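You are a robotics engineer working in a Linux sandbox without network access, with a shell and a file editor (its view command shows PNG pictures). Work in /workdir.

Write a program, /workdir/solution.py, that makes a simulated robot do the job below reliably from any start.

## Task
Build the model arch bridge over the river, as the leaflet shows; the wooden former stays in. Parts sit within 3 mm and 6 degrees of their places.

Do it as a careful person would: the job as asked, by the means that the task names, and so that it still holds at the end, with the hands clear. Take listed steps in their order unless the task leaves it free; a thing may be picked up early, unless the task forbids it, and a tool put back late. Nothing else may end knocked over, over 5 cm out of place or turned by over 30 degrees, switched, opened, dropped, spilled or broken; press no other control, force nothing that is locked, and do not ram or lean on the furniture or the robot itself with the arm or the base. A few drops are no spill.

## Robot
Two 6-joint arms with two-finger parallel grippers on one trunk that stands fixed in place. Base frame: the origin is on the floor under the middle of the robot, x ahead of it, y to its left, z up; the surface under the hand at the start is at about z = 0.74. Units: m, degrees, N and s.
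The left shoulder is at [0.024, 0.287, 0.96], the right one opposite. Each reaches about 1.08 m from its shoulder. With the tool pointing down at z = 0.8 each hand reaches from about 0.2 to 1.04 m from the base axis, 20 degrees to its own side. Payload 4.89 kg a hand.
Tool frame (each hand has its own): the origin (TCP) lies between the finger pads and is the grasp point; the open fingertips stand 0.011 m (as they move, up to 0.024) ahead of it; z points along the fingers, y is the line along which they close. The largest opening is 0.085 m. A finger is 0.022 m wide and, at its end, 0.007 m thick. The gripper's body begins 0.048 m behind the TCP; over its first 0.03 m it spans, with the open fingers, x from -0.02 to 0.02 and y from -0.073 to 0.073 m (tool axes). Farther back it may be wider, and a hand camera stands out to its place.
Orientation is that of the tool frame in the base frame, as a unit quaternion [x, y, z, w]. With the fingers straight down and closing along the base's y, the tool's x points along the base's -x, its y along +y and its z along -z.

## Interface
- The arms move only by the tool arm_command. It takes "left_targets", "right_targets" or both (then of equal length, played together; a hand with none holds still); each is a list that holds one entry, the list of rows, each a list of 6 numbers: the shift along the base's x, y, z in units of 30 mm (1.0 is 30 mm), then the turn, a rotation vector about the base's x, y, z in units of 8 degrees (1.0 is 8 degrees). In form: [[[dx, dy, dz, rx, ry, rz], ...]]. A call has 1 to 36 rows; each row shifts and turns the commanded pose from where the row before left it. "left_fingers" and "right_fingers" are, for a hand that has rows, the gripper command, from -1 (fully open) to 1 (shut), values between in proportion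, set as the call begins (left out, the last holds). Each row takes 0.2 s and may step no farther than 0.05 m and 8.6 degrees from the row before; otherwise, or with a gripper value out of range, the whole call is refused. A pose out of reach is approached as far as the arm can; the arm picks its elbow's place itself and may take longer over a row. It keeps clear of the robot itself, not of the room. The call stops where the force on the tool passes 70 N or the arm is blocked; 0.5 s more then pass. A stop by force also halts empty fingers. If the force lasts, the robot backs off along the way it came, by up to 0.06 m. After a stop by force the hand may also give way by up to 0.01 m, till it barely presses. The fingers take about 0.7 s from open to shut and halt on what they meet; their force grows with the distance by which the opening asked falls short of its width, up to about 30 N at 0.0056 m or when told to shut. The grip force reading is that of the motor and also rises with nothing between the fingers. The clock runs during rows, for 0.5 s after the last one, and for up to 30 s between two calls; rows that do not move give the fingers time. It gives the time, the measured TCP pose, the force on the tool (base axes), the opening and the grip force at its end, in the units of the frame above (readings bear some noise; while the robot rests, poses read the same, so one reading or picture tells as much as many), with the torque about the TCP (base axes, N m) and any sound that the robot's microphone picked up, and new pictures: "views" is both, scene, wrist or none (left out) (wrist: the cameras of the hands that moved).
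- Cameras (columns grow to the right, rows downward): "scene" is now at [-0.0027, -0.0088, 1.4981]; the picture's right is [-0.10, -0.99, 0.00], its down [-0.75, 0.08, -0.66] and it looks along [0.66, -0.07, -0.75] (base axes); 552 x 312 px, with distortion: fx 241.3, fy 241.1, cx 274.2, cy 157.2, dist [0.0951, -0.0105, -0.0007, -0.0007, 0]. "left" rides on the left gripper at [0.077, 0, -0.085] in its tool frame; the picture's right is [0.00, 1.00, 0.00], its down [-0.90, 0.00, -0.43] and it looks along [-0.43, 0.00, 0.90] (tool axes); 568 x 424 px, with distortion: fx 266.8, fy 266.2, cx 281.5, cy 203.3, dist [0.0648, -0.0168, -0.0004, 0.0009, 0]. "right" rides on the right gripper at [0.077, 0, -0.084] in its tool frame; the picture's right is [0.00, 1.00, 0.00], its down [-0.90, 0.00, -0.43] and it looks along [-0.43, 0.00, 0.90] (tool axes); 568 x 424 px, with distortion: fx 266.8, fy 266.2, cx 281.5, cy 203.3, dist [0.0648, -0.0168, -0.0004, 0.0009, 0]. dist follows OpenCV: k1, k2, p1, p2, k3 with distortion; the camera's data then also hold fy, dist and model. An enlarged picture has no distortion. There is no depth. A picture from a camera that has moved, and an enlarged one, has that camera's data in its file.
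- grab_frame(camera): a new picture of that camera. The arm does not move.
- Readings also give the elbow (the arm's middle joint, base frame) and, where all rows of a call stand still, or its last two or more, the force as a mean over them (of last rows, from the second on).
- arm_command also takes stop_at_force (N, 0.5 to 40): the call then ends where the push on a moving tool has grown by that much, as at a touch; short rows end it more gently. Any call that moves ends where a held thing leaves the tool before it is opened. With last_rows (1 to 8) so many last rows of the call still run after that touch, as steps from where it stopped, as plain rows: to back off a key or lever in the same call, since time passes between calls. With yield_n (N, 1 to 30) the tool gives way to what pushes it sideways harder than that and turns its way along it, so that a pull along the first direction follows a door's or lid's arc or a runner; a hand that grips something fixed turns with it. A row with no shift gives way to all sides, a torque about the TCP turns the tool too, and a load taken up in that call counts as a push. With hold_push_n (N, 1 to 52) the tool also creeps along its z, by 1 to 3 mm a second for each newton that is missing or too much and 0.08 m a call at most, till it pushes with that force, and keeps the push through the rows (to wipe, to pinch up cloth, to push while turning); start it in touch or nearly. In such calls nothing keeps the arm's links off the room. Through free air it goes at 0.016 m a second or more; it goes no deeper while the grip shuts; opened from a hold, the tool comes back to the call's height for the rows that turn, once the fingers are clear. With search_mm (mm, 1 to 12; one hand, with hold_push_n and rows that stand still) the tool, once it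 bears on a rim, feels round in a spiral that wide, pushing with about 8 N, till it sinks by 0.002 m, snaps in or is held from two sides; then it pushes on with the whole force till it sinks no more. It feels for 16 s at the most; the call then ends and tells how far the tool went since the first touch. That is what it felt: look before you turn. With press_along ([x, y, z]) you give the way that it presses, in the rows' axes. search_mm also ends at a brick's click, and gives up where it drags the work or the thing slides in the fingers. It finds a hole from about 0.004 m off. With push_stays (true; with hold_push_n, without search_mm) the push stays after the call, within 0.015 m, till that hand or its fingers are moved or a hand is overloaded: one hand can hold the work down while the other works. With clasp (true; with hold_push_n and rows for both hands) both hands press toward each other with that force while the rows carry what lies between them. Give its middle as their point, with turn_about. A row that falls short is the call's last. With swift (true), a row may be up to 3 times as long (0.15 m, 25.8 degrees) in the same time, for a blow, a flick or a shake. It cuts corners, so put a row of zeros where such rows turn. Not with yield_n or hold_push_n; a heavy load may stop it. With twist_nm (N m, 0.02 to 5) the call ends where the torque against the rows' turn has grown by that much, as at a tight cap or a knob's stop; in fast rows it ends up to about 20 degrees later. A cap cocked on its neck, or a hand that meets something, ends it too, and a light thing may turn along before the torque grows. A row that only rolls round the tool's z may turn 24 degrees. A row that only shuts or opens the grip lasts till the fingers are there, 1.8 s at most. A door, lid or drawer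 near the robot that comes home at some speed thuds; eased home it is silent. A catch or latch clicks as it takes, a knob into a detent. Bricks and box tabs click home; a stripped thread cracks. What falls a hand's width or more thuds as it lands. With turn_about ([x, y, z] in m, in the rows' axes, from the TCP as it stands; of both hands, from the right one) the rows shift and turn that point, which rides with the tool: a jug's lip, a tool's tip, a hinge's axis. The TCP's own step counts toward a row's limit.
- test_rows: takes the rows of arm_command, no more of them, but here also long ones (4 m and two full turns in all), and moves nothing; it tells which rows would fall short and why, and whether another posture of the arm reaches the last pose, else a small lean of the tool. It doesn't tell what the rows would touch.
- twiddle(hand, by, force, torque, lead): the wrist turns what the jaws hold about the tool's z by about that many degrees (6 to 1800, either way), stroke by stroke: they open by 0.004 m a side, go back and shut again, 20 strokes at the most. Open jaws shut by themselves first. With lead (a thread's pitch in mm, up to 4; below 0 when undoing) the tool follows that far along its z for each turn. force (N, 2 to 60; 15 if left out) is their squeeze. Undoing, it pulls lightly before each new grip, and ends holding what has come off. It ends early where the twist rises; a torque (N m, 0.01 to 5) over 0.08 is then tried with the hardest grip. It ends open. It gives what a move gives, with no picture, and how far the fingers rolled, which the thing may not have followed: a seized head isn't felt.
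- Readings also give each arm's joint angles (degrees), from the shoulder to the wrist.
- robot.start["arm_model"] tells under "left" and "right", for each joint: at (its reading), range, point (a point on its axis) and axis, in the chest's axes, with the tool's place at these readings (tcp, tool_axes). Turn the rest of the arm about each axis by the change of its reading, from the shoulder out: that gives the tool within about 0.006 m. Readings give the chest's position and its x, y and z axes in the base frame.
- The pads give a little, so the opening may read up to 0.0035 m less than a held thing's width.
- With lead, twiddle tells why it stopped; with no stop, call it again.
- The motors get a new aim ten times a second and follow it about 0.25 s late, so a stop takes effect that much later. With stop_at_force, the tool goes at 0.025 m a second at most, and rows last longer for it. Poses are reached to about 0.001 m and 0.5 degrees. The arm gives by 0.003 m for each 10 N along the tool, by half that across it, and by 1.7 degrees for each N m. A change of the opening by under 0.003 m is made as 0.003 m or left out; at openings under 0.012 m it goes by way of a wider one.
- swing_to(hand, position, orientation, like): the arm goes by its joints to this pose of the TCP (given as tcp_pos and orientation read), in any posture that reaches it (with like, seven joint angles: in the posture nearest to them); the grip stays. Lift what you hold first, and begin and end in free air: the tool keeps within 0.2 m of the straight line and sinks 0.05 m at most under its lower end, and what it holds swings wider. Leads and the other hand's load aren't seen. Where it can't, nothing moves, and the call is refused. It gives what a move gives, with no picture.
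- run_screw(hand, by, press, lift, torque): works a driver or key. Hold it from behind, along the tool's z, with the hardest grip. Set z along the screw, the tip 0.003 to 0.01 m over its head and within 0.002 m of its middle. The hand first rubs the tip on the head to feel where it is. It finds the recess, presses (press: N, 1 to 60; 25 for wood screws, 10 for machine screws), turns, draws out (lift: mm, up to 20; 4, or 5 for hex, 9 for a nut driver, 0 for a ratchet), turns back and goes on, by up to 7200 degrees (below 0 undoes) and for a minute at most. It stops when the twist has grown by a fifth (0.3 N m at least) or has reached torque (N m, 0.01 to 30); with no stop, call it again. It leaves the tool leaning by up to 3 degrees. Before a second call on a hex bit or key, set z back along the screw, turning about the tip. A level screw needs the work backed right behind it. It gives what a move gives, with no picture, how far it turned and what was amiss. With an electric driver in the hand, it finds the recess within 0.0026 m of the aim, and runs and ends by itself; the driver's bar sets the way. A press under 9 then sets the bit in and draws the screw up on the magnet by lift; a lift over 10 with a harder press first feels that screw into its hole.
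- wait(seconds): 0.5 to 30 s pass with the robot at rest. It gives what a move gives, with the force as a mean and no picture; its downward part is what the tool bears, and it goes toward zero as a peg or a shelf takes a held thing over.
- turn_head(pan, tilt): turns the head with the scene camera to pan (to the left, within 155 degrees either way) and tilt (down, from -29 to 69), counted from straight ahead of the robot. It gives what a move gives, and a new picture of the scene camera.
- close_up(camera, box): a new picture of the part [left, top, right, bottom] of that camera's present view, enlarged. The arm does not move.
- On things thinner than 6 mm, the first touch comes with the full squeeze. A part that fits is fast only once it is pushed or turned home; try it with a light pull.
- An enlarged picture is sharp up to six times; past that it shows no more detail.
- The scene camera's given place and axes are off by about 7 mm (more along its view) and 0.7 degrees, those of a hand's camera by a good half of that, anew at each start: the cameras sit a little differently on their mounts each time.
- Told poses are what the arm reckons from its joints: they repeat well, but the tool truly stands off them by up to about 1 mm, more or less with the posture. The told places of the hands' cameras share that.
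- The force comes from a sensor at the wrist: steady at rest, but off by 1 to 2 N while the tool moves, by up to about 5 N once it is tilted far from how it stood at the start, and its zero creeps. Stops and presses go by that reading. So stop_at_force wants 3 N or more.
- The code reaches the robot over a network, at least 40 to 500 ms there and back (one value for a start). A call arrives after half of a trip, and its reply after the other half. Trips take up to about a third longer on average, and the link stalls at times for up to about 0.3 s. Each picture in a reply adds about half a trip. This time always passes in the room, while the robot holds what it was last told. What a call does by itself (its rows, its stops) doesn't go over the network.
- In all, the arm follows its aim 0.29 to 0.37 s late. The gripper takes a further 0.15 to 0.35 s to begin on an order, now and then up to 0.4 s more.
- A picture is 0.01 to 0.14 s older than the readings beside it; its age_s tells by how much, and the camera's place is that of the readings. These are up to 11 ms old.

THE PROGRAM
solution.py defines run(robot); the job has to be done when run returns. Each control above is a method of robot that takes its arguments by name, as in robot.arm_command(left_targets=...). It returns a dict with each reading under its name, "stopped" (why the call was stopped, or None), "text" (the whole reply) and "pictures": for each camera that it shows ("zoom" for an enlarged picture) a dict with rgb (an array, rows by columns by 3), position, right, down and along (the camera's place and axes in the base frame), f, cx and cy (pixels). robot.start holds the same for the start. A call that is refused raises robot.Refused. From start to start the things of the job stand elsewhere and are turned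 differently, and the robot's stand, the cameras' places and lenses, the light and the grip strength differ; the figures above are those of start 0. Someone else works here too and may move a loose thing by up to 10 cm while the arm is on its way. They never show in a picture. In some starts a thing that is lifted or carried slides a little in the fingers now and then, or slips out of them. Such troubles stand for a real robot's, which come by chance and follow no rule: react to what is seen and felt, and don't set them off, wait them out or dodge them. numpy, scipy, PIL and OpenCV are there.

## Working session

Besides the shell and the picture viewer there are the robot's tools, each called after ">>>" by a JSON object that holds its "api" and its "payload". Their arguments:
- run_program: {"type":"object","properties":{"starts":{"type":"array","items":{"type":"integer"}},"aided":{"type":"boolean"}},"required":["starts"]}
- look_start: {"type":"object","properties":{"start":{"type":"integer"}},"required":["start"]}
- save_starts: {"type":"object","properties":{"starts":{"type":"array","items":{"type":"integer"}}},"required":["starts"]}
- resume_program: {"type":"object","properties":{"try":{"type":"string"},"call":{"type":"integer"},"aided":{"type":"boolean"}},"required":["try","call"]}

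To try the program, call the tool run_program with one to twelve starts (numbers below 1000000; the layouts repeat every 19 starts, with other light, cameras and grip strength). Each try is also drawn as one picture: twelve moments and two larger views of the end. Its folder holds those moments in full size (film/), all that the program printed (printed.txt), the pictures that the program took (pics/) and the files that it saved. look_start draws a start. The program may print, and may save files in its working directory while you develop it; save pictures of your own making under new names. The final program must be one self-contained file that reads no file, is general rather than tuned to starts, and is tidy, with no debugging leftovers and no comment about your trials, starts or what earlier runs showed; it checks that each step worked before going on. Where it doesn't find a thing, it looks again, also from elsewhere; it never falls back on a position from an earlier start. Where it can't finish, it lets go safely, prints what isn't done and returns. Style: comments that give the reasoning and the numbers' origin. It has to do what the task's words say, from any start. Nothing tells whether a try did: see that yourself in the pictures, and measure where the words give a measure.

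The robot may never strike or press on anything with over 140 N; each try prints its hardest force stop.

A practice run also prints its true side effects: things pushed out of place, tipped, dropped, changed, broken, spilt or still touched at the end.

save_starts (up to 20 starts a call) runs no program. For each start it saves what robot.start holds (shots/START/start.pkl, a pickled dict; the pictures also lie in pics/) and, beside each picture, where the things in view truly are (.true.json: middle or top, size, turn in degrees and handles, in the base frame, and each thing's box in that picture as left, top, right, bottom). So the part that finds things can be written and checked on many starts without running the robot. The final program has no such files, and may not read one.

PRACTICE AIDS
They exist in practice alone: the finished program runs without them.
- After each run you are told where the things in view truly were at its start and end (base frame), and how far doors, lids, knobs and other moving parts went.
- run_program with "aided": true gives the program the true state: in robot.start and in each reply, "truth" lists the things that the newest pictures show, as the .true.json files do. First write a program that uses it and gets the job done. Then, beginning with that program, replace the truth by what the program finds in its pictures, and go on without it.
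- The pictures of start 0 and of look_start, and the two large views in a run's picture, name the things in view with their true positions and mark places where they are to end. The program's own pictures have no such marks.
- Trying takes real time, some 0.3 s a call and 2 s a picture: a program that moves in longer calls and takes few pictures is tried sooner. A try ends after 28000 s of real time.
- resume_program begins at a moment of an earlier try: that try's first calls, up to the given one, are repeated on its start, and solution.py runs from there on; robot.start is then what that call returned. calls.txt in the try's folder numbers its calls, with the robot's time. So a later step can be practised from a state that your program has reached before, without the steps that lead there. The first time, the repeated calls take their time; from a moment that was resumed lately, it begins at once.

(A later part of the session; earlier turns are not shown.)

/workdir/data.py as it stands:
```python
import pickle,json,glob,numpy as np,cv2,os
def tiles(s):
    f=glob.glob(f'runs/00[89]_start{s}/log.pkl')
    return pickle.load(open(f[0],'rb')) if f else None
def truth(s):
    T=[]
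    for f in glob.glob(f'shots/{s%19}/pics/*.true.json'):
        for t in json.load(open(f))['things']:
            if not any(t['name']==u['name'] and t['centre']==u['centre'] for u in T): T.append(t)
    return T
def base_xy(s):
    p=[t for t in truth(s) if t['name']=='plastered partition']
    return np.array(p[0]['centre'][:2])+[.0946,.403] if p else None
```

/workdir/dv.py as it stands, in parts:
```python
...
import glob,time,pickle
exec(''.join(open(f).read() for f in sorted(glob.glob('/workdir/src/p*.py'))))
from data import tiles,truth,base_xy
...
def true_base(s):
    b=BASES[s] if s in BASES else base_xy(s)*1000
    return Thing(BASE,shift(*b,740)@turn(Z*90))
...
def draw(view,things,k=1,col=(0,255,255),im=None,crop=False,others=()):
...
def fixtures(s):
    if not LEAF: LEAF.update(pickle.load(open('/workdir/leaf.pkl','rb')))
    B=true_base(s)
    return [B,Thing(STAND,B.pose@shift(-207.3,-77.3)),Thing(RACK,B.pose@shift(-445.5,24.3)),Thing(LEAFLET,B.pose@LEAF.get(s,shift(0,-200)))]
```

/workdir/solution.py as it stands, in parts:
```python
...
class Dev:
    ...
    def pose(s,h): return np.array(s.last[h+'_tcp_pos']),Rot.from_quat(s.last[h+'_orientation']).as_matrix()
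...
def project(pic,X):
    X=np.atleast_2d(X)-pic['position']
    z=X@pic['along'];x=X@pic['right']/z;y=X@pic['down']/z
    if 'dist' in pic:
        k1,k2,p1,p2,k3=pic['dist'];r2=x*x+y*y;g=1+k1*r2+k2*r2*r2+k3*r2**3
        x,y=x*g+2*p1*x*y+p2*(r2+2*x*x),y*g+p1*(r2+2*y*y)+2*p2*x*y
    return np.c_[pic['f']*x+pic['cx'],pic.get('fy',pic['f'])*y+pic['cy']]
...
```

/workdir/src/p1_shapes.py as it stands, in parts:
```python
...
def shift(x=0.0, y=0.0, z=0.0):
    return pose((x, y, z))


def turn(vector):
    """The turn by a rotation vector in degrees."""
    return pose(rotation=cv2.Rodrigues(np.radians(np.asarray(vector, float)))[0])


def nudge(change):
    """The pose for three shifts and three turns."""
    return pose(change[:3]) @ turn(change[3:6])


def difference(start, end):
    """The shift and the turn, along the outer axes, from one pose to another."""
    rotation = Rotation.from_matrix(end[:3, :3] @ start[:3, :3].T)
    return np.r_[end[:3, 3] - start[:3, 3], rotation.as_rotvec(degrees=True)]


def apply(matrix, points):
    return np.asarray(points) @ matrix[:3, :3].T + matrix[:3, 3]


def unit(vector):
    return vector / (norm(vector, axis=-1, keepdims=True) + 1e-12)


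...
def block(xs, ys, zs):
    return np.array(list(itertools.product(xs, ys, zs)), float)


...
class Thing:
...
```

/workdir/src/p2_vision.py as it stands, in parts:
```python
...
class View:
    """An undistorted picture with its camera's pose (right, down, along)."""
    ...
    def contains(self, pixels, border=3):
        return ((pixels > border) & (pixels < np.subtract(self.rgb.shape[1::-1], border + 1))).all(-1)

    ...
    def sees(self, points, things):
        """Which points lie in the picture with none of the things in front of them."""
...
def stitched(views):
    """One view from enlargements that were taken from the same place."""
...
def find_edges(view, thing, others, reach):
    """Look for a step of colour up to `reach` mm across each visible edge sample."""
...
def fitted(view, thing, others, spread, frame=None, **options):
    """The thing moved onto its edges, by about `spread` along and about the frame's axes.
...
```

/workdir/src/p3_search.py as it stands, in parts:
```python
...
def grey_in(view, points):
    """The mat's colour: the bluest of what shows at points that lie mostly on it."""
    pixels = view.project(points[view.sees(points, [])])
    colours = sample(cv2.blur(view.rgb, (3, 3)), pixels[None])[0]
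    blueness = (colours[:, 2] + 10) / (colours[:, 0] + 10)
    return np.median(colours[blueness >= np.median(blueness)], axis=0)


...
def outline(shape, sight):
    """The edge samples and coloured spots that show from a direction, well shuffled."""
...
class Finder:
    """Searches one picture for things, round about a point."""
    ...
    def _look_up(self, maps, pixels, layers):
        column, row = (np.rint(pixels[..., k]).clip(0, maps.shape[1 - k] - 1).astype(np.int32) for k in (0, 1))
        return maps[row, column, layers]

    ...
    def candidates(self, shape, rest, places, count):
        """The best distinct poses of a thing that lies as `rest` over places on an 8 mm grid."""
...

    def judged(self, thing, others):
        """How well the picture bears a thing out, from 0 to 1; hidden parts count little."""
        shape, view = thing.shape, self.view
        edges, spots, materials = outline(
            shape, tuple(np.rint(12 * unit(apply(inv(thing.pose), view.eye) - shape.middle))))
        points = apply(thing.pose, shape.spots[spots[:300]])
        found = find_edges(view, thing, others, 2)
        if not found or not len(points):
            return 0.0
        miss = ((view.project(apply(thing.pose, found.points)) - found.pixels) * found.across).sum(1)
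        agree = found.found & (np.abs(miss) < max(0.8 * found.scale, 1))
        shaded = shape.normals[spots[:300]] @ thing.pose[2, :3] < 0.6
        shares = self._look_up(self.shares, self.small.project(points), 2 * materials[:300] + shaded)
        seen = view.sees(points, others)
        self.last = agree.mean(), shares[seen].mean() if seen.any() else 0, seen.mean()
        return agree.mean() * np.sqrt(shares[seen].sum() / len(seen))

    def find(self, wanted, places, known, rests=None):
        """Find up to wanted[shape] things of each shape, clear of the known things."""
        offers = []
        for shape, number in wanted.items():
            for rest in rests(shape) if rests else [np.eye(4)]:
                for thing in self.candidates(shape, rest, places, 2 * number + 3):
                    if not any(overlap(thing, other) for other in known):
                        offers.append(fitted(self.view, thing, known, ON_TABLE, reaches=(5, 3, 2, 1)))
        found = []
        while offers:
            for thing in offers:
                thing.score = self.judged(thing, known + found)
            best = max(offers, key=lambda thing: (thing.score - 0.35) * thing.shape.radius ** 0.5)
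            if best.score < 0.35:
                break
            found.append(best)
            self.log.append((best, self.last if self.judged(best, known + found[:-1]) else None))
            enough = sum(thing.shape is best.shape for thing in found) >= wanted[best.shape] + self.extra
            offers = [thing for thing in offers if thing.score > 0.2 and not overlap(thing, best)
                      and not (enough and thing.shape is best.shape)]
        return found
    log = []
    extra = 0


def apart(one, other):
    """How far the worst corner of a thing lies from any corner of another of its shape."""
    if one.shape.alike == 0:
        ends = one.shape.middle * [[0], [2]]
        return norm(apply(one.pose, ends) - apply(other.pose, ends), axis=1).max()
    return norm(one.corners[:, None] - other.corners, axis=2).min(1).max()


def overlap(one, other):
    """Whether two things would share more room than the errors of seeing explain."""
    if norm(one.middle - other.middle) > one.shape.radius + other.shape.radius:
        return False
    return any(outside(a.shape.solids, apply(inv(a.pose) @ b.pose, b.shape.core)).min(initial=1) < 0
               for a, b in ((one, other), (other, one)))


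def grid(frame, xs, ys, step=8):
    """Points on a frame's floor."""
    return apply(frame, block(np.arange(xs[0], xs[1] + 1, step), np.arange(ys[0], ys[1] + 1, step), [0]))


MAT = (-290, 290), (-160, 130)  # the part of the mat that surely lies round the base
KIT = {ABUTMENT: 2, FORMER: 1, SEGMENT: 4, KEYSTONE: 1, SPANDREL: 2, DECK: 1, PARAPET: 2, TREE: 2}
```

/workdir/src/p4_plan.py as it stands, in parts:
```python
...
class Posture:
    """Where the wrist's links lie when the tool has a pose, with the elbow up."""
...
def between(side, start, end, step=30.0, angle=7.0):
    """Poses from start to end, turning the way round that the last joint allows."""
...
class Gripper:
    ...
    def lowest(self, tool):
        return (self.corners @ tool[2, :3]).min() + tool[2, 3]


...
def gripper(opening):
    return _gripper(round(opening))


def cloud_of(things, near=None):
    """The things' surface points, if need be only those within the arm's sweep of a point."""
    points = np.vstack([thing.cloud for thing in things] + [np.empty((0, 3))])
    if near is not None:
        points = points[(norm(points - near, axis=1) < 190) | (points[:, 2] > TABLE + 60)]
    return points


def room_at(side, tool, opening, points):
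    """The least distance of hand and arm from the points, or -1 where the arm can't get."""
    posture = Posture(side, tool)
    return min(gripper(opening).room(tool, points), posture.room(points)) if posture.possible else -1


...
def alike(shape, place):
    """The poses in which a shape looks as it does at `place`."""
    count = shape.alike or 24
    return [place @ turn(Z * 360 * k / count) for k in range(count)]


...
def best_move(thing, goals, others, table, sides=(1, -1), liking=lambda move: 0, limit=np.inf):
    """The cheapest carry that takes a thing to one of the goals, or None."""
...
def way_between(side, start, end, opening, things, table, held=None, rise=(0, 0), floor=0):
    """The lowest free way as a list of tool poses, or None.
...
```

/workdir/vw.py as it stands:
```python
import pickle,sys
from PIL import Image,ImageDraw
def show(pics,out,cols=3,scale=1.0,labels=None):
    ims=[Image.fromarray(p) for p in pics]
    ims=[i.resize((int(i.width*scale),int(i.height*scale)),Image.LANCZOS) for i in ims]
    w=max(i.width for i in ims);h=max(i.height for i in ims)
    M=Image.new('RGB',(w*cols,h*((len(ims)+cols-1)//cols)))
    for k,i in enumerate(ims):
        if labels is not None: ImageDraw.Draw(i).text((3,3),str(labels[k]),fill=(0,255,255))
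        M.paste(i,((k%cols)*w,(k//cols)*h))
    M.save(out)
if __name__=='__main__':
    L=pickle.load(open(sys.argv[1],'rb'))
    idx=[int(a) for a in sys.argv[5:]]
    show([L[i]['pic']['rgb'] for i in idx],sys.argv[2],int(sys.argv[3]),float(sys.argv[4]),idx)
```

```bash
cd /workdir && python3 - <<'E'
s=open('src/p3_search.py').read()
old=s[s.index('    def judged(self'):s.index('def apart(')]
new='''    def judged(self, thing, others):
        """How well the picture bears a thing out, and how much of the thing it can show."""
        shape, view = thing.shape, self.view
        sight = tuple(np.rint(8 * unit(apply(inv(thing.pose), view.eye) - shape.middle)))
        _, spots, materials = (part[:300] for part in outline(shape, sight))
        found = find_edges(view, thing, others, 2)
        if not found or not len(spots):
            return 0.0, 0.0
        miss = ((view.project(apply(thing.pose, found.points)) - found.pixels) * found.across).sum(1)
        agree = found.found & (np.abs(miss) < max(0.8 * found.scale, 1))
        points = apply(thing.pose, shape.spots[spots])
        shaded = shape.normals[spots] @ thing.pose[2, :3] < 0.6
        shares = self._look_up(self.shares, self.small.project(points), 2 * materials + shaded)
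        seen = view.sees(points, others)
        return agree.mean() * np.sqrt(shares[seen].sum() / max(seen.sum(), 1)), seen.mean()


CONVINCING = 0.45  # true things score 0.6 to 0.95, chance likenesses seldom over 0.4


def search(finders, wanted, places, known, rests=lambda shape: [np.eye(4)]):
    """Find up to wanted[shape] things of each shape over the places, clear of the known things.

    Each picture makes offers and all pictures judge them. The finders come sharpest first.
    """
    offers = []
    for finder in finders:
        shown = places[finder.view.contains(finder.view.project(places))]
        for shape, number in wanted.items():
            for rest in rests(shape) if len(shown) else ():
                for thing in finder.candidates(shape, rest, shown, 2 * number + 3):
                    if not any(overlap(thing, other) for other in known):
                        thing = fitted(finder.view, thing, known, ON_TABLE, reaches=(5, 3, 2, 1))
                        if finder.judged(thing, known)[0] > 0.3 and not any(
                                other.shape is shape and apart(thing, other) < 4 for other in offers):
                            offers.append(thing)
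    # The cameras disagree by a mm or two, so each judges its own fit of an offer.
    copies = {thing: [fitted(finder.view, thing, known, np.multiply(ON_TABLE, 0.4), reaches=(3, 2, 1))
                      for finder in finders] for thing in offers}

    def judge(thing):
        scores, seen = np.array([finder.judged(copy, known + found)
                                 for finder, copy in zip(finders, copies[thing])]).T
        thing.score = scores @ seen / max(seen.sum(), np.sqrt(seen.sum()), 1e-3)

    found = []
    for thing in offers:
        judge(thing)
    while offers:
        # Big things go first: a corner of one can pass for a small thing, but not the other way.
        best = max(offers, key=lambda thing: (thing.score - 0.35) * np.sqrt(thing.shape.radius))
        offers.remove(best)
        if best.score > CONVINCING and sum(thing.shape is best.shape for thing in found) < wanted[best.shape]:
            found.append(best)
            offers = [thing for thing in offers if not overlap(thing, best)]
            for thing in offers:
                if norm(thing.middle - best.middle) < best.shape.radius + 150:
                    judge(thing)
    return found


'''
s=s.replace(old,new)
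open('src/p3_search.py','w').write(s)
E
cat > src/p5_robot.py <<'E'


# --------------------------------------------------------------- the robot

class Trouble(Exception):
    """A step didn't work; the message says what was seen or felt."""


LENS = pose((76.8, 0, -84.5), np.array([(0, 1, 0), (-0.9026, 0, -0.4305), (-0.4305, 0, 0.9026)]).T)


def camera_pose(picture):
    axes = Rotation.from_matrix(np.c_[picture["right"], picture["down"], picture["along"]])
    return pose(1000 * np.asarray(picture["position"]), axes.as_matrix())


class Camera:
    """Takes enlarged pictures, which are sharper than plain ones and free of distortion."""

    def __init__(self, robot, name):
        self.robot, self.name, self.plain = robot, name, robot.start["pictures"][name]
        self.mount = np.eye(4)  # from the told pose to the true one
        self.grey = None

    def told(self, picture=None):
        return camera_pose(self.plain)

    def look(self, points, detail=0.0, screens=()):
        """A view of the points, from as many pictures as `detail` pixels per mm take."""
        local = apply(inv(self.told() @ self.mount), points)
        flat = (local[:, :2] / local[:, 2:].clip(20)).clip(-1.3, 1.3)
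        squared = (flat ** 2).sum(1, keepdims=True)
        k1, k2 = self.plain["dist"][:2]
        pixels = flat * (1 + k1 * squared + k2 * squared ** 2) * self.plain["f"] + (self.plain["cx"], self.plain["cy"])
        size = np.array(self.plain["rgb"].shape[1::-1])
        low, high = np.clip([pixels.min(0), pixels.max(0)], 0, size - 1)
        counts = np.ceil((high - low) / size * detail * local[:, 2].mean() / self.plain["f"]).clip(1)
        half = np.maximum((high - low) / counts / 2 + 3, size / 12)  # six times is the most that helps
        views = []
        for tile in np.ndindex(*counts.astype(int)):
            middle = low + (np.add(tile, 0.5)) * (high - low) / counts
            box = np.clip([middle - half, middle + half], 0, size - 1).round().astype(int)
            picture = self.robot.close_up(camera=self.name, box=box.ravel().tolist())["pictures"]["zoom"]
            views.append(View(picture["rgb"], self.told(picture) @ self.mount, picture["f"],
                              (picture["cx"], picture["cy"]), screens))
        return stitched(views)


class Head(Camera):
    def face(self, pan, tilt):
        self.plain = self.robot.turn_head(pan=pan, tilt=tilt)["pictures"]["scene"]


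class Hand(Camera):
    """One arm with its gripper and its camera."""

    def __init__(self, robot, name, side):
        super().__init__(robot, name)
        self.side, self.reply = side, robot.start
        self.aim = self.tool  # rows add up on the commanded pose, so it is tracked here
        self.held = None      # a thing, with its pose in the tool's frame
        self.home = pose((400, 580 * side, 1080), np.diag([-1.0, 1, -1]))  # out of the head's view

    @property
    def tool(self):
        return pose(1000 * np.array(self.reply[self.name + "_tcp_pos"]),
                    Rotation.from_quat(self.reply[self.name + "_orientation"]).as_matrix())

    @property
    def opening(self):
        return 1000 * self.reply[self.name + "_opening"]

    @property
    def force(self):
        return np.array(self.reply[self.name + "_wrist_force"])

    @property
    def screen(self):
        return gripper(self.opening).in_view, self.tool

    def told(self, picture=None):
        # A picture's axes are told more finely than the tool's, but its place fits the TCP worse.
        lens = self.tool @ LENS
        return pose(lens[:3, 3], camera_pose(picture)[:3, :3]) if picture else lens

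    def look(self, points, detail=0.0):
        return super().look(points, detail, [self.screen])

    def play(self, poses, **options):
        """Pass through the poses, one each 0.2 s. Returns why the arm stopped early, or None."""
        for first in range(0, len(poses), 36):
            rows = []
            for target in poses[first:first + 36]:
                rows.append((difference(self.aim, target) / (30, 30, 30, 8, 8, 8)).tolist())
                self.aim = target
            self.reply = self.robot.arm_command(**{self.name + "_targets": [rows]}, **options)
            if self.reply["stopped"]:
                note("stopped", self.name, self.reply["stopped"], self.force, self.tool[:3, 3], self.opening)  #dev
                self.aim = self.tool
                return self.reply["stopped"]
        return None

    def move(self, *corners, **options):
        """Go through free air along straight lines, easing round the corners."""
        poses, start = [], self.aim
        for corner in corners:
            line = between(self.side, start, corner, 15, 3.5)
            poses += line[:1] + line[2:-1:2] + line[-1:] * 2
            start = corner
        stopped = self.play(poses, **options)
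        miss = difference(start, self.tool)
        if stopped or norm(miss[:3]) > 3 or norm(miss[3:]) > 2:
            self.aim = self.tool
            raise Trouble(stopped or f"the {self.name} arm fell short by {miss.round(1)}")
        # Half of what is left counts as a lasting offset of the commanded pose.
        self.aim = shift(*miss[:3] / 2) @ pose(start[:3, 3], turn(miss[3:] / 2)[:3, :3] @ start[:3, :3])

    def feel(self, target, step, force):
        """Go straight to a pose in short rows, up to a push of `force` N."""
        return self.play(between(self.side, self.aim, target, step, 1), stop_at_force=force)

    def fingers(self, opening):
        """The option that asks for an opening; the command runs from 85.2 mm down to 0."""
        return {self.name + "_fingers": float(np.clip(1 - opening / 42.6, -1, 1))}

    def open_to(self, opening):
        self.play([self.aim] * 4, **self.fingers(opening))

    def viewpoint(self, target, distance, sight, heading):
        """The tool pose whose camera sees a target along `sight`, with the fingers toward `heading`."""
        ahead = turn(Z * heading)[:3, 0]
        right = unit(np.cross(sight, ahead)) * -1
        # 6 degrees above the picture's middle, the target stays clear of the fingers.
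        camera = pose(target - distance * sight, np.c_[right, np.cross(sight, right), sight]) @ turn(X * -6)
        return camera @ inv(LENS)
E
cat > src/p6_job.py <<'E'


# ----------------------------------------------------------------- the job

def box_round(things, margin):
    corners = np.vstack([thing.corners for thing in things])
    return (corners[:, None] + margin * np.vstack([np.eye(3), -np.eye(3)])).reshape(-1, 3)


class Builder:
    def __init__(self, robot):
        self.head = Head(robot, "scene")
        self.hands = {1: Hand(robot, "left", 1), -1: Hand(robot, "right", -1)}
        self.base = None
        self.fixtures, self.loose, self.built = [], [], []

    @property
    def table(self):
        return self.base.pose[2, 3] if self.base else TABLE

    def things(self, but=None):
        return [thing for thing in self.fixtures + self.loose + self.built if thing is not but]

    # -- getting about

    def travel(self, hand, target, rise=(0, 0), **options):
        """Take a hand to a pose, with the other one parked."""
        other = self.hands[-hand.side]
        if target is not hand.home and norm(other.tool[:3, 3] - other.home[:3, 3]) > 20:
            self.travel(other, other.home)
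        # An empty hand keeps over the trees, in case one stands elsewhere by now.
        way = way_between(hand.side, hand.aim, target, hand.opening if hand.held else max(hand.opening, 60),
                          self.things(), self.table, hand.held, rise, floor=0 if hand.held else self.table + 145)
        if way is None:
            raise Trouble(f"no free way for the {hand.name} hand")
        hand.move(*way, **options)

    def park(self):
        for hand in self.hands.values():
            if norm(hand.tool[:3, 3] - hand.home[:3, 3]) > 20:
                self.travel(hand, hand.home)

    def view_from(self, hand, target, distance, heading, leans):
        """Bring a hand's camera over a target, as steeply as the arm can. False if it can't."""
        outward = unit((target - (60, 420 * hand.side, 0)) * (1, 1, 0))
        for lean, swing in itertools.product(leans, (0, 20, -20, 40, -40)):
            sight = outward * np.sin(np.radians(lean)) - Z * np.cos(np.radians(lean))
            tool = hand.viewpoint(target, distance, sight, heading + swing)
            if room_at(hand.side, tool, 85, cloud_of(self.things())) > 25 and gripper(85).lowest(tool) > self.table + 125:
                self.travel(hand, tool, **hand.fingers(85))
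                return True
        return False

    # -- getting to know the table

    def find_base(self):
        self.park()
        for pan, tilt in ((0, 46), (25, 46), (-25, 46), (0, 60)):
            self.head.face(pan, tilt)
            frame = turn(Z * pan) @ shift(z=TABLE)
            places = grid(frame, (450, 1000), (-350, 350))
            view = self.head.look(places, 0.45)
            self.head.grey = grey_in(view, grid(frame, (600, 900), (-250, 250)))
            found = search([Finder(view, self.head.grey, places.mean(0))], {BASE: 1}, places, [])
            note("base", view, found)  #dev
            if found:
                self.base, = self.fixtures = found
                return
        raise Trouble("the base is nowhere in view")

    def calibrate(self):
        """Find each hand camera's mount and the base's pose from views all round the base."""
        # Until the leaflet has been found, the hands assume that it stands right behind the mat.
        self.fixtures.append(Thing(LEAFLET, self.base.pose @ shift(y=-170)))
        shots = []
        for hand in self.hands.values():
            for heading, leans in ((-90, (0, 15, 30)), (0, (45, 35)), (90, (0, 15, 30)), (180, (0, 15, 30)), (0, (10, 20))):
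                if self.view_from(hand, self.base.middle, 270, heading * hand.side, leans):
                    view = hand.look(box_round([self.base], 35))
                    hand.grey = grey_in(view, grid(self.base.pose, (-170, 170), (-120, 100)))
                    finder = Finder(view, hand.grey, self.base.middle)
                    found = search([finder], {BASE: 1}, grid(self.base.pose, (-40, 40), (-40, 40)), [])
                    note("calibrate", view, found)  #dev
                    if found:
                        shots.append((hand, view, view.camera, found[0].pose))
            if sum(shot[0] is hand for shot in shots) < 3:
                raise Trouble(f"the {hand.name} hand doesn't see the base from enough sides")
        start = shots[0][3]

        def arrange(values):
            base = Thing(BASE, start @ shift(*values[12:15]) @ turn(Z * values[15]))
            return [(view, told @ nudge(values[:6] if hand.side > 0 else values[6:12]), base)
                    for hand, view, told, _ in shots]

        # The mounts' spread is the robot's own figure; the table's height is known to about 1 mm.
        values, support = fit(arrange, [3, 3, 5, 0.5, 0.5, 0.5] * 2 + [5, 5, 1, 1], reaches=(8, 6, 4, 2.5, 1.5, 1, 0.7))
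        note("mounts", values, support)  #dev
        if support < 0.6:
            raise Trouble("the hands' views of the base don't agree")
        self.hands[1].mount, self.hands[-1].mount = nudge(values[:6]), nudge(values[6:12])
        seen, self.base.pose = self.base.pose, arrange(values)[0][2].pose
        self.head.mount = inv(self.head.told()) @ self.base.pose @ inv(seen) @ self.head.told()

    def overview(self, hand, about, heading=0):
        """A finder for a hand's picture of the table 250 mm round a point, or None."""
        if not self.view_from(hand, about, 430, heading, (0, 10, 20, 30, 40)):
            return None
        view = hand.look(grid(pose(about), (-250, 250), (-250, 250), 250))
        hand.grey = grey_in(view, grid(self.base.pose, *MAT))
        return Finder(view, hand.grey, about)

    def head_finder(self):
        """A finder for the head's picture of the whole workplace, corrected on the base."""
        self.park()
        view = self.head.look(apply(self.base.pose, block((-520, 380), (-270, 340), (0, 110))), 0.8)
        told = view.camera @ inv(self.head.mount)
        start = self.head.mount
        values, _ = fit(lambda values: [(view, told @ start @ nudge(values), self.base)],
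                        [7, 7, 10, 0.7, 0.7, 0.7], self.built)
        self.head.mount = start @ nudge(values)
        self.head.grey = grey_in(view, grid(self.base.pose, *MAT))
        return Finder(view, self.head.grey, self.base.middle)

    def survey(self):
        frame = self.base.pose
        finders = [self.overview(self.hands[side], apply(frame, (170 * side, 20, 0))) for side in (-1, 1)]
        finders = [finder for finder in finders if finder] + [self.head_finder()]
        self.fixtures = [self.base]
        self.fixtures += search(finders[-1:], {LEAFLET: 1}, grid(frame, (-200, 200), (-280, -120)), self.fixtures)
        self.fixtures += search(finders[-1:], {RACK: 1, STAND: 1}, grid(frame, (-520, 380), (-150, 150)), self.fixtures)
        self.loose = search(finders, KIT, grid(frame, (-420, 380), (-250, 340)), self.fixtures)
        for finder in finders:  #dev
            note("survey", finder.view, self.things())  #dev

    def missing(self):
        counts = {shape: number - sum(thing.shape is shape for thing in self.loose + self.built)
                  for shape, number in KIT.items()}
        return {shape: number for shape, number in counts.items() if number > 0}

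    def look_for_missing(self, near):
        """Search round a point, then with the head, then over the whole workplace."""
        frame = self.base.pose
        places = grid(frame, (-440, 400), (-260, 400))
        side = 1 if near[1] > 0 else -1
        stops = [(side, np.r_[near[:2], self.table], 0), None] + [
            (side, apply(frame, (x * side, y, 0)), heading)
            for x, y, heading in ((100, -120, -90 * side), (250, 0, 90 * side), (130, 220, 0)) for side in (side, -side)]
        for stop in stops:
            if not self.missing():
                return
            finder = self.overview(self.hands[stop[0]], *stop[1:]) if stop else self.head_finder()
            if finder:
                found = search([finder], self.missing(), places, self.things())
                note("missing", finder.view, found)  #dev
                self.loose += found

    # -- one part

    def confirm(self, hand, thing):
        """Measure a loose thing with the hand's camera; it is forgotten if it isn't there."""
        view = hand.look(box_round([thing], 22))
        finder, others = Finder(view, hand.grey, thing.middle), self.things(thing)
        seen = fitted(view, thing, others, ON_TABLE)
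        score = finder.judged(seen, others)[0]
        note("confirm", view, [seen], score, difference(thing.pose, seen.pose)[[0, 1, 5]])  #dev
        if score < CONVINCING or seen.score < 0.55:
            self.loose.remove(thing)
            raise Trouble(f"the {thing.shape.name} is no longer where it was")
        change, thing.pose = seen.pose @ inv(thing.pose), seen.pose
        return change if thing.shape.alike else shift(*seen.middle - apply(inv(change), seen.middle))

    def pick(self, hand, move):
        thing = move.thing
        top = thing.corners[:, 2].max()
        lift = max(30, top + 12 - gripper(move.width).lowest(move.pick))
        self.travel(hand, shift(z=lift) @ move.pick, **hand.fingers(move.opening))
        before = Thing(thing.shape, thing.pose)
        tool = self.confirm(hand, thing) @ move.pick
        if apart(before, thing) > 5:
            raise Trouble(f"the {thing.shape.name} lies a little elsewhere")
        hand.move(shift(z=lift) @ tool)
        if hand.feel(tool, 4, 12):
            hand.move(shift(z=lift) @ tool)
            raise Trouble(f"the fingers met something on the way down to the {thing.shape.name}")
        try:
            self.confirm(hand, thing)
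        except Trouble:
            hand.move(shift(z=lift) @ tool)
            raise
        hand.open_to(0)
        note("shut", hand.opening, move.width, hand.force, difference(tool, hand.tool))  #dev
        if abs(hand.opening - move.width) > 3:
            hand.open_to(move.opening)
            hand.move(shift(z=lift) @ tool)
            raise Trouble(f"the fingers didn't shut on the {thing.shape.name}'s width")
        # The pads centre the thing and square it to them.
        grip, planned = inv(hand.tool) @ thing.pose, inv(move.pick) @ before.pose
        slide = difference(planned, grip)
        hand.held = Thing(thing.shape, pose(planned[:3, 3] + slide[:3] * (1, 0, 1),
                                            turn(Y * slide[4])[:3, :3] @ planned[:3, :3]))
        self.loose.remove(thing)

    def measure_over(self, hand, goal, guides):
        """Measure the held thing and its guides in the same pictures. Returns the corrected goal."""
        shape, tool, grip = hand.held.shape, hand.tool, hand.held.pose
        both = [Thing(shape, tool @ grip), Thing(shape, goal)]
        near = hand.look(box_round(both, 30))
        far = self.head.look(box_round(both + [self.base], 15), screens=[hand.screen])
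        frame, far_camera = pose(goal[:3, 3]), far.camera
        rest = [thing for thing in self.things() if thing not in guides]

        def arrange(values):
            held = Thing(shape, tool @ nudge(values) @ grip)
            offset = frame @ shift(*values[6:9]) @ turn(Z * values[9]) @ inv(frame)
            shown = [held] + [Thing(thing.shape, offset @ thing.pose) for thing in guides]
            return ([(near, near.camera, thing) for thing in shown]
                    + [(far, offset @ far_camera @ shift(*values[10:13]), thing) for thing in shown])

        spread = [2, 0.3, 2, 0.3 if shape.alike else 1.5, 3, 0.3] + [0.7, 0.7, 0.4, 0.2] + [0.5, 0.5, 0.5]
        values, support = fit(arrange, spread, rest)
        hand.held = Thing(shape, nudge(values) @ grip)
        own = fitted(near, Thing(shape, tool @ hand.held.pose), self.things(), [0.01] * 6, reaches=(1,)).score
        note("over", near, [t for v, _, t in arrange(values) if v is near], values, support, own)  #dev
        note("overhead", far, [t for v, _, t in arrange(values) if v is far])  #dev
        return frame @ shift(*values[6:9]) @ turn(Z * values[9]) @ inv(frame) @ goal

    def seat(self, hand, goal):
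        """Lower the held thing until it bears. Returns how far it stays above its seat."""
        put = goal @ inv(hand.held.pose)
        hand.move(shift(z=HOVER - 8) @ put)
        miss = difference(shift(z=HOVER - 8) @ put, hand.tool)
        free = hand.force
        hand.feel(shift(z=-2.5) @ put, 0.7, 10)
        gap = difference(put, hand.tool)
        note("seat", miss, gap, hand.force - free)  #dev
        return gap[2]

    def place(self, hand, move, guides):
        shape = hand.held.shape
        goal = min(alike(shape, move.goal),
                   key=lambda place: norm(difference(place @ inv(hand.held.pose), move.put)[3:]))
        self.travel(hand, shift(z=HOVER) @ goal @ inv(hand.held.pose), rise=(25, 3))
        goal = self.measure_over(hand, goal, guides)
        for offset in [(0, 0), (1.5, 0), (-1.5, 0), (0, 1.5), (0, -1.5)]:
            if self.seat(hand, shift(*offset) @ goal) < 1.8:
                break
        else:
            raise Trouble(f"the {shape.name} doesn't go home")
        hand.play([shift(z=1.0) @ hand.aim])
        hand.open_to(move.release)
        hand.held = None
        hand.move(shift(z=HOVER + 25) @ hand.aim)
        thing = Thing(shape, goal)
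        view = hand.look(box_round([thing], 25))
        seen = fitted(view, thing, self.things(), (1.5, 1.5, 1, 3, 3, 3))
        note("placed", view, [seen], seen.score, difference(pose(thing.middle), pose(seen.middle))[:3], difference(thing.pose, seen.pose)[3:])  #dev
        self.built.append(Thing(shape, goal))

    def step(self, shape, seats):
        """Put one part of a shape on one of the seats. Returns that seat."""
        def liking(move):
            hand = self.hands[move.side]
            return 1.5 * (norm(hand.tool[:3, 3] - hand.home[:3, 3]) < 20)

        best = None
        for thing in self.loose:
            if thing.shape is shape:
                best = best_move(thing, seats, self.things(thing), self.table, liking=liking,
                                 limit=best.cost if best else np.inf) or best
        if best is None:
            raise Trouble(f"no {shape.name} can be taken to its seat")
        hand = self.hands[best.side]
        note("move", shape.name, hand.name, best.thing.middle, best.cost, best.pick[:3, 2], best.put[:3, 2], best.opening, best.release)  #dev
        self.last = best.thing.middle
        self.pick(hand, best)
        guides = [thing for thing in self.built if thing.shape is DECK] if shape is PARAPET else [self.base] + self.built
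        self.place(hand, best, guides)
        return best.goal

    def build(self):
        self.find_base()
        self.calibrate()
        self.survey()
        self.last = self.base.middle
        for shape, seats in STEPS:
            seats = [self.base.pose @ seat for seat in seats]
            for attempt in range(8):
                if not seats:
                    break
                self.look_for_missing(self.last)
                try:
                    taken = self.step(shape, seats)
                    seats = [seat for seat in seats if seat is not taken]
                except Trouble as trouble:
                    print(trouble)
                    if any(hand.held for hand in self.hands.values()):
                        raise
        self.park()


def run(robot):
    builder = Builder(robot)
    try:  #dev
        builder.build()
    finally:  #dev
        note("end")  #dev
E
cat > src/z_dev.py <<'E'


import time as _time, pickle as _pickle, os as _os
_N={'k':0,'t':_time.time(),'truth':{}}
np.set_printoptions(precision=2,suppress=True,linewidth=200)
_run=run
def run(robot):
    _N['robot']=robot
    class Spy:
        def __getattr__(s,n):
            a=getattr(robot,n)
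            if not callable(a) or isinstance(a,type): return a
            def f(**k):
                r=a(**k);_N['calls']=_N.get('calls',0)+1;_N['clock']=r.get('clock',_N.get('clock'))
                if r.get('truth'): _N['truth']=r['truth']
                return r
            return f
    _run(Spy())
def note(tag,*a):
    out=[]
    if a and isinstance(a[0],View):
        v,things=a[:2];a=a[2:];_N['k']+=1;out.append(f"#{_N['k']}")
        _pickle.dump(dict(rgb=v.rgb.clip(0,255).astype(np.uint8),camera=v.camera,f=v.f,centre=v.centre,screens=v.screens,things=[(t.shape.name,t.pose) for t in things]),open(f"n{_N['k']:03d}_{tag}.pkl",'wb'))
        if tag in('base','missing') or tag=='survey' and v.rgb.shape[1]>600: out+=[f'{t.shape.name[:9]} {t.score:.2f} {t.middle.round()};' for t in things]
    for x in a: out.append(f'{x:.2f}' if isinstance(x,(float,np.floating)) else str(x))
    print(f"[{_N.get('calls',0)} {_N.get('clock') or 0:.0f}s {_time.time()-_N['t']:.0f}r]",tag,*out,flush=True)
E
sed -i "s#glob.glob('/workdir/src/p\*.py'))))#glob.glob('/workdir/src/p*.py'))));note=lambda *a:None#" dv.py
cat > build.sh <<'E'
#!/bin/bash
# build.sh [final]
cd /workdir
if [ "$1" = final ]; then cat src/p*.py | grep -v '#dev$' > solution.py; else cat src/p*.py src/z_dev.py > solution.py; fi
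python3 -m py_compile solution.py && wc -l solution.py
E
chmod +x build.sh; ./build.sh
cat > ov.py <<'E'
# ov.py run out cols scale n...   overlays of noted views
from dv import *
import sys
SH={s.name:s for s in list(KIT)+[BASE,STAND,RACK,LEAFLET]}
def load(run,n):
    f=glob.glob(f'/workdir/runs/{run}*/n{int(n):03d}_*.pkl')[0];d=pickle.load(open(f,'rb'))
    return View(d['rgb'],d['camera'],d['f'],d['centre'],d['screens']),[Thing(SH[a],b) for a,b in d['things']],os.path.basename(f)[:-4]
if __name__=='__main__':
    ims=[];lab=[]
    for n in sys.argv[5:]:
        r,n=n.split(':') if ':' in n else (sys.argv[1],n)
        v,T,l=load(r,n);v.rgb=255*(v.rgb/255)**.8;ims.append(draw(v,T,1) if T else v.rgb.astype(np.uint8));lab.append(l)
    show(ims,sys.argv[2],int(sys.argv[3]),float(sys.argv[4]),lab)
E
python3 - <<'E'
import sys;sys.path.insert(0,'/workdir')
from dv import *
class R: start=pickle.load(open('/workdir/shots/0/start.pkl','rb'))
h=Hand(R,'left',1)
print(h.viewpoint(np.array([700,0,740.]),270,np.array([0,0,-1.]),0)); print(h.tool@LENS, camera_pose(R.start['pictures']['left']))
print(Posture(1,h.tool).__dict__)
E
```

```text
1448 solution.py
[[ -0.94   0.    -0.33 744.19]
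 [  0.     1.     0.     0.  ]
 [  0.33   0.    -0.94 904.71]
 [  0.     0.     0.     1.  ]]
[[   0.      0.9     0.43  463.23]
 [   1.      0.      0.    152.5 ]
 [   0.      0.43   -0.9  1061.85]
 [   0.      0.      0.      1.  ]] [[   0.      0.9     0.43  464.8 ]
 [   1.     -0.     -0.    152.  ]
 [  -0.      0.43   -0.9  1062.  ]
 [   0.      0.      0.      1.  ]]
{'outer': array([ 539.72,  152.5 , 1219.5 ]), 'hinge': array([0.26, 0.97, 0.  ]), 'link': array([ 0.97, -0.26,  0.  ]), 'inner': array([ 443.13,  178.42, 1219.31]), 'stretch': np.float64(504.415945998788), 'spin': np.float64(-15.02423085273232), 'possible': np.True_, 'bones': array([[[ 539.9 ,  152.5 , 1129.5 ],
        [ 539.69,  152.5 , 1234.5 ]],

       [[ 539.72,  152.5 , 1219.5 ],
        [ 428.65,  182.31, 1219.28]],

       [[ 443.13,  178.42, 1219.31],
        [ 477.87,  307.84, 1219.31]],

       [[ 477.87,  307.84, 1219.31],
        [ 131.87,  400.71, 1378.43]]])}
```

>>> {"api": "run_program", "payload": {"starts": [0]}}

```text
start 0: the program crashed; ended at 133 s after 39 calls; force stops 0; side effects: none; picture: runs/011_start0/film.png
truly, at the start (base frame, m): brick abutment middle [0.473, 0.123, 0.765], turned 152.0 degrees; curved brick spandrel middle [0.68, 0.181, 0.763], turned 87.0 degrees; brick abutment middle [0.565, -0.105, 0.765], turned -105.0 degrees; curved brick spandrel middle [0.678, -0.23, 0.763], turned 115.0 degrees; wooden arch former middle [0.78, 0.179, 0.77], turned -20.0 degrees; brick arch segment middle [0.594, 0.007, 0.749], turned 33.0 degrees; brick arch segment middle [0.601, -0.184, 0.749], turned 153.0 degrees; brick arch segment middle [0.511, -0.005, 0.749], turned -88.0 degrees; brick arch segment middle [0.592, 0.194, 0.749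], turned 162.0 degrees; keystone middle [0.617, 0.092, 0.749], turned -25.0 degrees; road deck middle [0.83, -0.026, 0.746], turned -93.0 degrees; parapet wall middle [0.744, 0.27, 0.751], turned -6.0 degrees; parapet wall middle [0.789, -0.354, 0.751], turned -11.0 degrees; model poplar tree middle [0.89, -0.173, 0.791], turned 177.0 degrees; model poplar tree middle [0.571, -0.252, 0.791], turned 131.0 degrees; plastered partition middle [0.611, -0.433, 0.79], turned -90.0 degrees
truly, at the end (base frame, m): brick abutment middle [0.473, 0.123, 0.765], turned 152.0 degrees; curved brick spandrel middle [0.68, 0.181, 0.763], turned 87.0 degrees; brick abutment middle [0.565, -0.105, 0.765], turned -105.0 degrees; curved brick spandrel middle [0.678, -0.23, 0.763], turned 115.0 degrees; wooden arch former middle [0.78, 0.179, 0.77], turned -20.0 degrees; brick arch segment middle [0.594, 0.007, 0.749], turned 33.0 degrees; brick arch segment middle [0.601, -0.184, 0.749], turned 153.0 degrees; brick arch segment middle [0.511, -0.005, 0.749], turned -88.0 degrees; brick arch segment middle [0.592, 0.194, 0.749], turned 162.0 degrees; keystone middle [0.617, 0.092, 0.749], turned -25.0 degrees; road deck middle [0.83, -0.026, 0.746], turned -93.0 degrees; parapet wall middle [0.744, 0.27, 0.751], turned -6.0 degrees; parapet wall middle [0.789, -0.354, 0.751], turned -11.0 degrees; model poplar tree middle [0.89, -0.173, 0.791], turned 177.0 degrees; model poplar tree middle [0.571, -0.252, 0.791], turned 131.0 degrees; door panel middle [0.611, -0.523, 0.775], turned -90.0 degrees
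[4 11s 10r] base #1 base 0.76 [726. -26. 747.];
[6 21s 16r] calibrate #2
[8 28s 20r] calibrate #3
[10 35s 25r] calibrate #4
[13 47s 32r] calibrate #5
[16 58s 38r] calibrate #6
[19 72s 45r] calibrate #7
[21 79s 49r] calibrate #8
[23 86s 53r] calibrate #9
[26 98s 60r] calibrate #10
[29 109s 66r] calibrate #11
[29 109s 66r] mounts [-0.01 -2.04 -1.97 -0.11 -0.1  -0.03  0.98  1.65  4.43  0.37 -0.46  0.57  1.38  0.7  -0.17  0.  ] 0.81
[39 132s 103r] survey #12
[39 132s 103r] survey #13
[39 132s 103r] survey #14 base 0.76 [718. -30. 747.]; leaflet 0.69 [970.  72. 871.]; tree stan 0.92 [ 783. -237.  747.]; rack 0.58 [ 680. -477.  788.]; deck 0.79 [830. -27. 746.]; parapet 0.78 [ 788. -354.  751.]; former 0.86 [782. 180. 770.]; parapet 0.71 [746. 270. 751.]; spandrel 0.81 [682. 182. 763.]; spandrel 0.80 [ 678. -230.  763.]; tree 0.81 [ 570. -252.  791.]; abutment 0.80 [ 565. -105.  765.]; abutment 0.79 [475. 123. 765.]; tree 0.75 [ 890. -174.  791.]; arch segm 0.88 [596. 194. 749.]; arch segm 0.87 [ 601. -184.  749.]; arch segm 0.87 [511.  -5. 749.]; keystone 0.81 [618.  92. 749.]; arch segm 0.81 [594.   7. 749.];
[39 132s 103r] end
Traceback (most recent call last):
  File "solution.py", line 1440, in run
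    _run(Spy())
    ~~~~^^^^^^^
  File "solution.py", line 1420, in run
    builder.build()
    ~~~~~~~~~~~~~^^
  File "solution.py", line 1406, in build
    self.look_for_missing(self.last)
    ~~~~~~~~~~~~~~~~~~~~~^^^^^^^^^^^
  File "solution.py", line 1263, in look_for_missing
    for x, y, heading in ((100, -120, -90 * side), (250, 0, 90 * side), (130, 220, 0)) for side in (side, -side)]
                                                                                                    ^^^^
UnboundLocalError: cannot access local variable 'side' where it is not associated with a value
```

```bash
cd /workdir && cat > t14.py <<'E'
from ov import *
r=sys.argv[1];V=[load(r,n)[0] for n in range(2,12)];told=[v.camera.copy() for v in V];B=true_base(int(sys.argv[2]))
def arr(p): return [(v,t@nudge(p[:6] if k<5 else p[6:12]),Thing(BASE,B.pose@shift(*p[12:15])@turn(Z*p[15]))) for k,(v,t) in enumerate(zip(V,told))]
val,sup=fit(arr,[3,3,5,.5,.5,.5]*2+[5,5,1,1],reaches=(8,6,4,2.5,1.5,1,.7));print(val,sup)
b=arr(val)[0][2]
for v in V:
    f=fitted(v,b,[],ON_TABLE);g=fitted(v,b,[],(3,3,3,1,1,1));print(difference(b.pose,f.pose)[[0,1,5]],round(f.score,2),difference(pose(b.middle),pose(g.middle))[:3],difference(b.pose,g.pose)[3:],round(g.score,2),v.eye-b.middle,v.camera[:3,1])
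E
python3 t14.py 011 0; python3 ov.py 011 v/a.png 5 .58 2 3 4 5 6 7 8 9 10 11 12 13; cat runs/011_start0/calls.txt | head -20
```

```text
[-0.01 -2.04 -1.97 -0.11 -0.1  -0.03  0.98  1.65  4.43  0.37 -0.45  0.57 -0.29 -0.61 -0.18 -0.14] 0.8145186096585666
[0.11 0.17 0.01] 0.99 [ 0.1   0.3  -0.16] [-0.36 -0.13  0.02] 1.0 [  6.99   7.05 272.4 ] [ 0.   -0.99  0.11]
[0.39 0.38 0.07] 0.96 [0.21 0.51 0.43] [ 0.05 -0.21  0.12] 0.98 [-153.93  111.96  192.11] [ 0.67 -0.06  0.74]
[ 0.47 -0.01 -0.03] 0.98 [ 0.48 -0.12  0.19] [ 0.3  -0.14 -0.03] 0.98 [  8.11   2.42 272.73] [0.   0.99 0.11]
[ 0.27  0.19 -0.01] 0.97 [0.31 0.23 0.61] [-0.12  0.02 -0.  ] 0.96 [ 10.65   5.71 273.03] [-0.99 -0.01  0.11]
[ 0.06  0.05 -0.  ] 0.97 [ 0.09  0.01 -0.19] [ 0.06 -0.3   0.01] 0.97 [-34.87  31.18 267.09] [0.97 0.02 0.25]
[-0.58  0.05 -0.05] 0.98 [-0.58  0.07  0.01] [-0.07  0.02 -0.05] 0.98 [  7.87   7.76 265.86] [0.01 1.   0.1 ]
[-0.09 -0.07  0.02] 0.99 [-0.22 -0.07  0.06] [-0.04  0.3   0.  ] 0.99 [-152.34  -88.97  189.36] [0.66 0.08 0.75]
[-1.12 -0.28 -0.06] 0.98 [-1.13 -0.33 -0.36] [ 0.13  0.05 -0.06] 0.98 [  8.28   1.79 266.6 ] [-0.01 -1.    0.09]
[-1.14 -0.06 -0.05] 0.95 [-1.15 -0.07 -0.19] [-0.02 -0.11 -0.04] 0.96 [  6.14   3.09 266.56] [-0.99  0.02  0.1 ]
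[-0.63 -0.1  -0.02] 0.94 [-0.6  -0.1  -0.25] [ 0.03  0.16 -0.03] 0.94 [-30.22 -18.26 261.71] [ 0.97 -0.03  0.24]
1 5.4 s arm_command
2 9.5 s arm_command
3 10.7 s turn_head
4 10.9 s close_up
5 21.2 s arm_command
6 21.3 s close_up
7 28.1 s arm_command
8 28.2 s close_up
9 35.0 s arm_command
10 35.1 s close_up
11 43.5 s arm_command
12 47.2 s arm_command
13 47.3 s close_up
14 55.7 s arm_command
15 57.7 s arm_command
16 57.8 s close_up
17 65.2 s arm_command
18 72.2 s arm_command
19 72.3 s close_up
20 79.0 s arm_command
```

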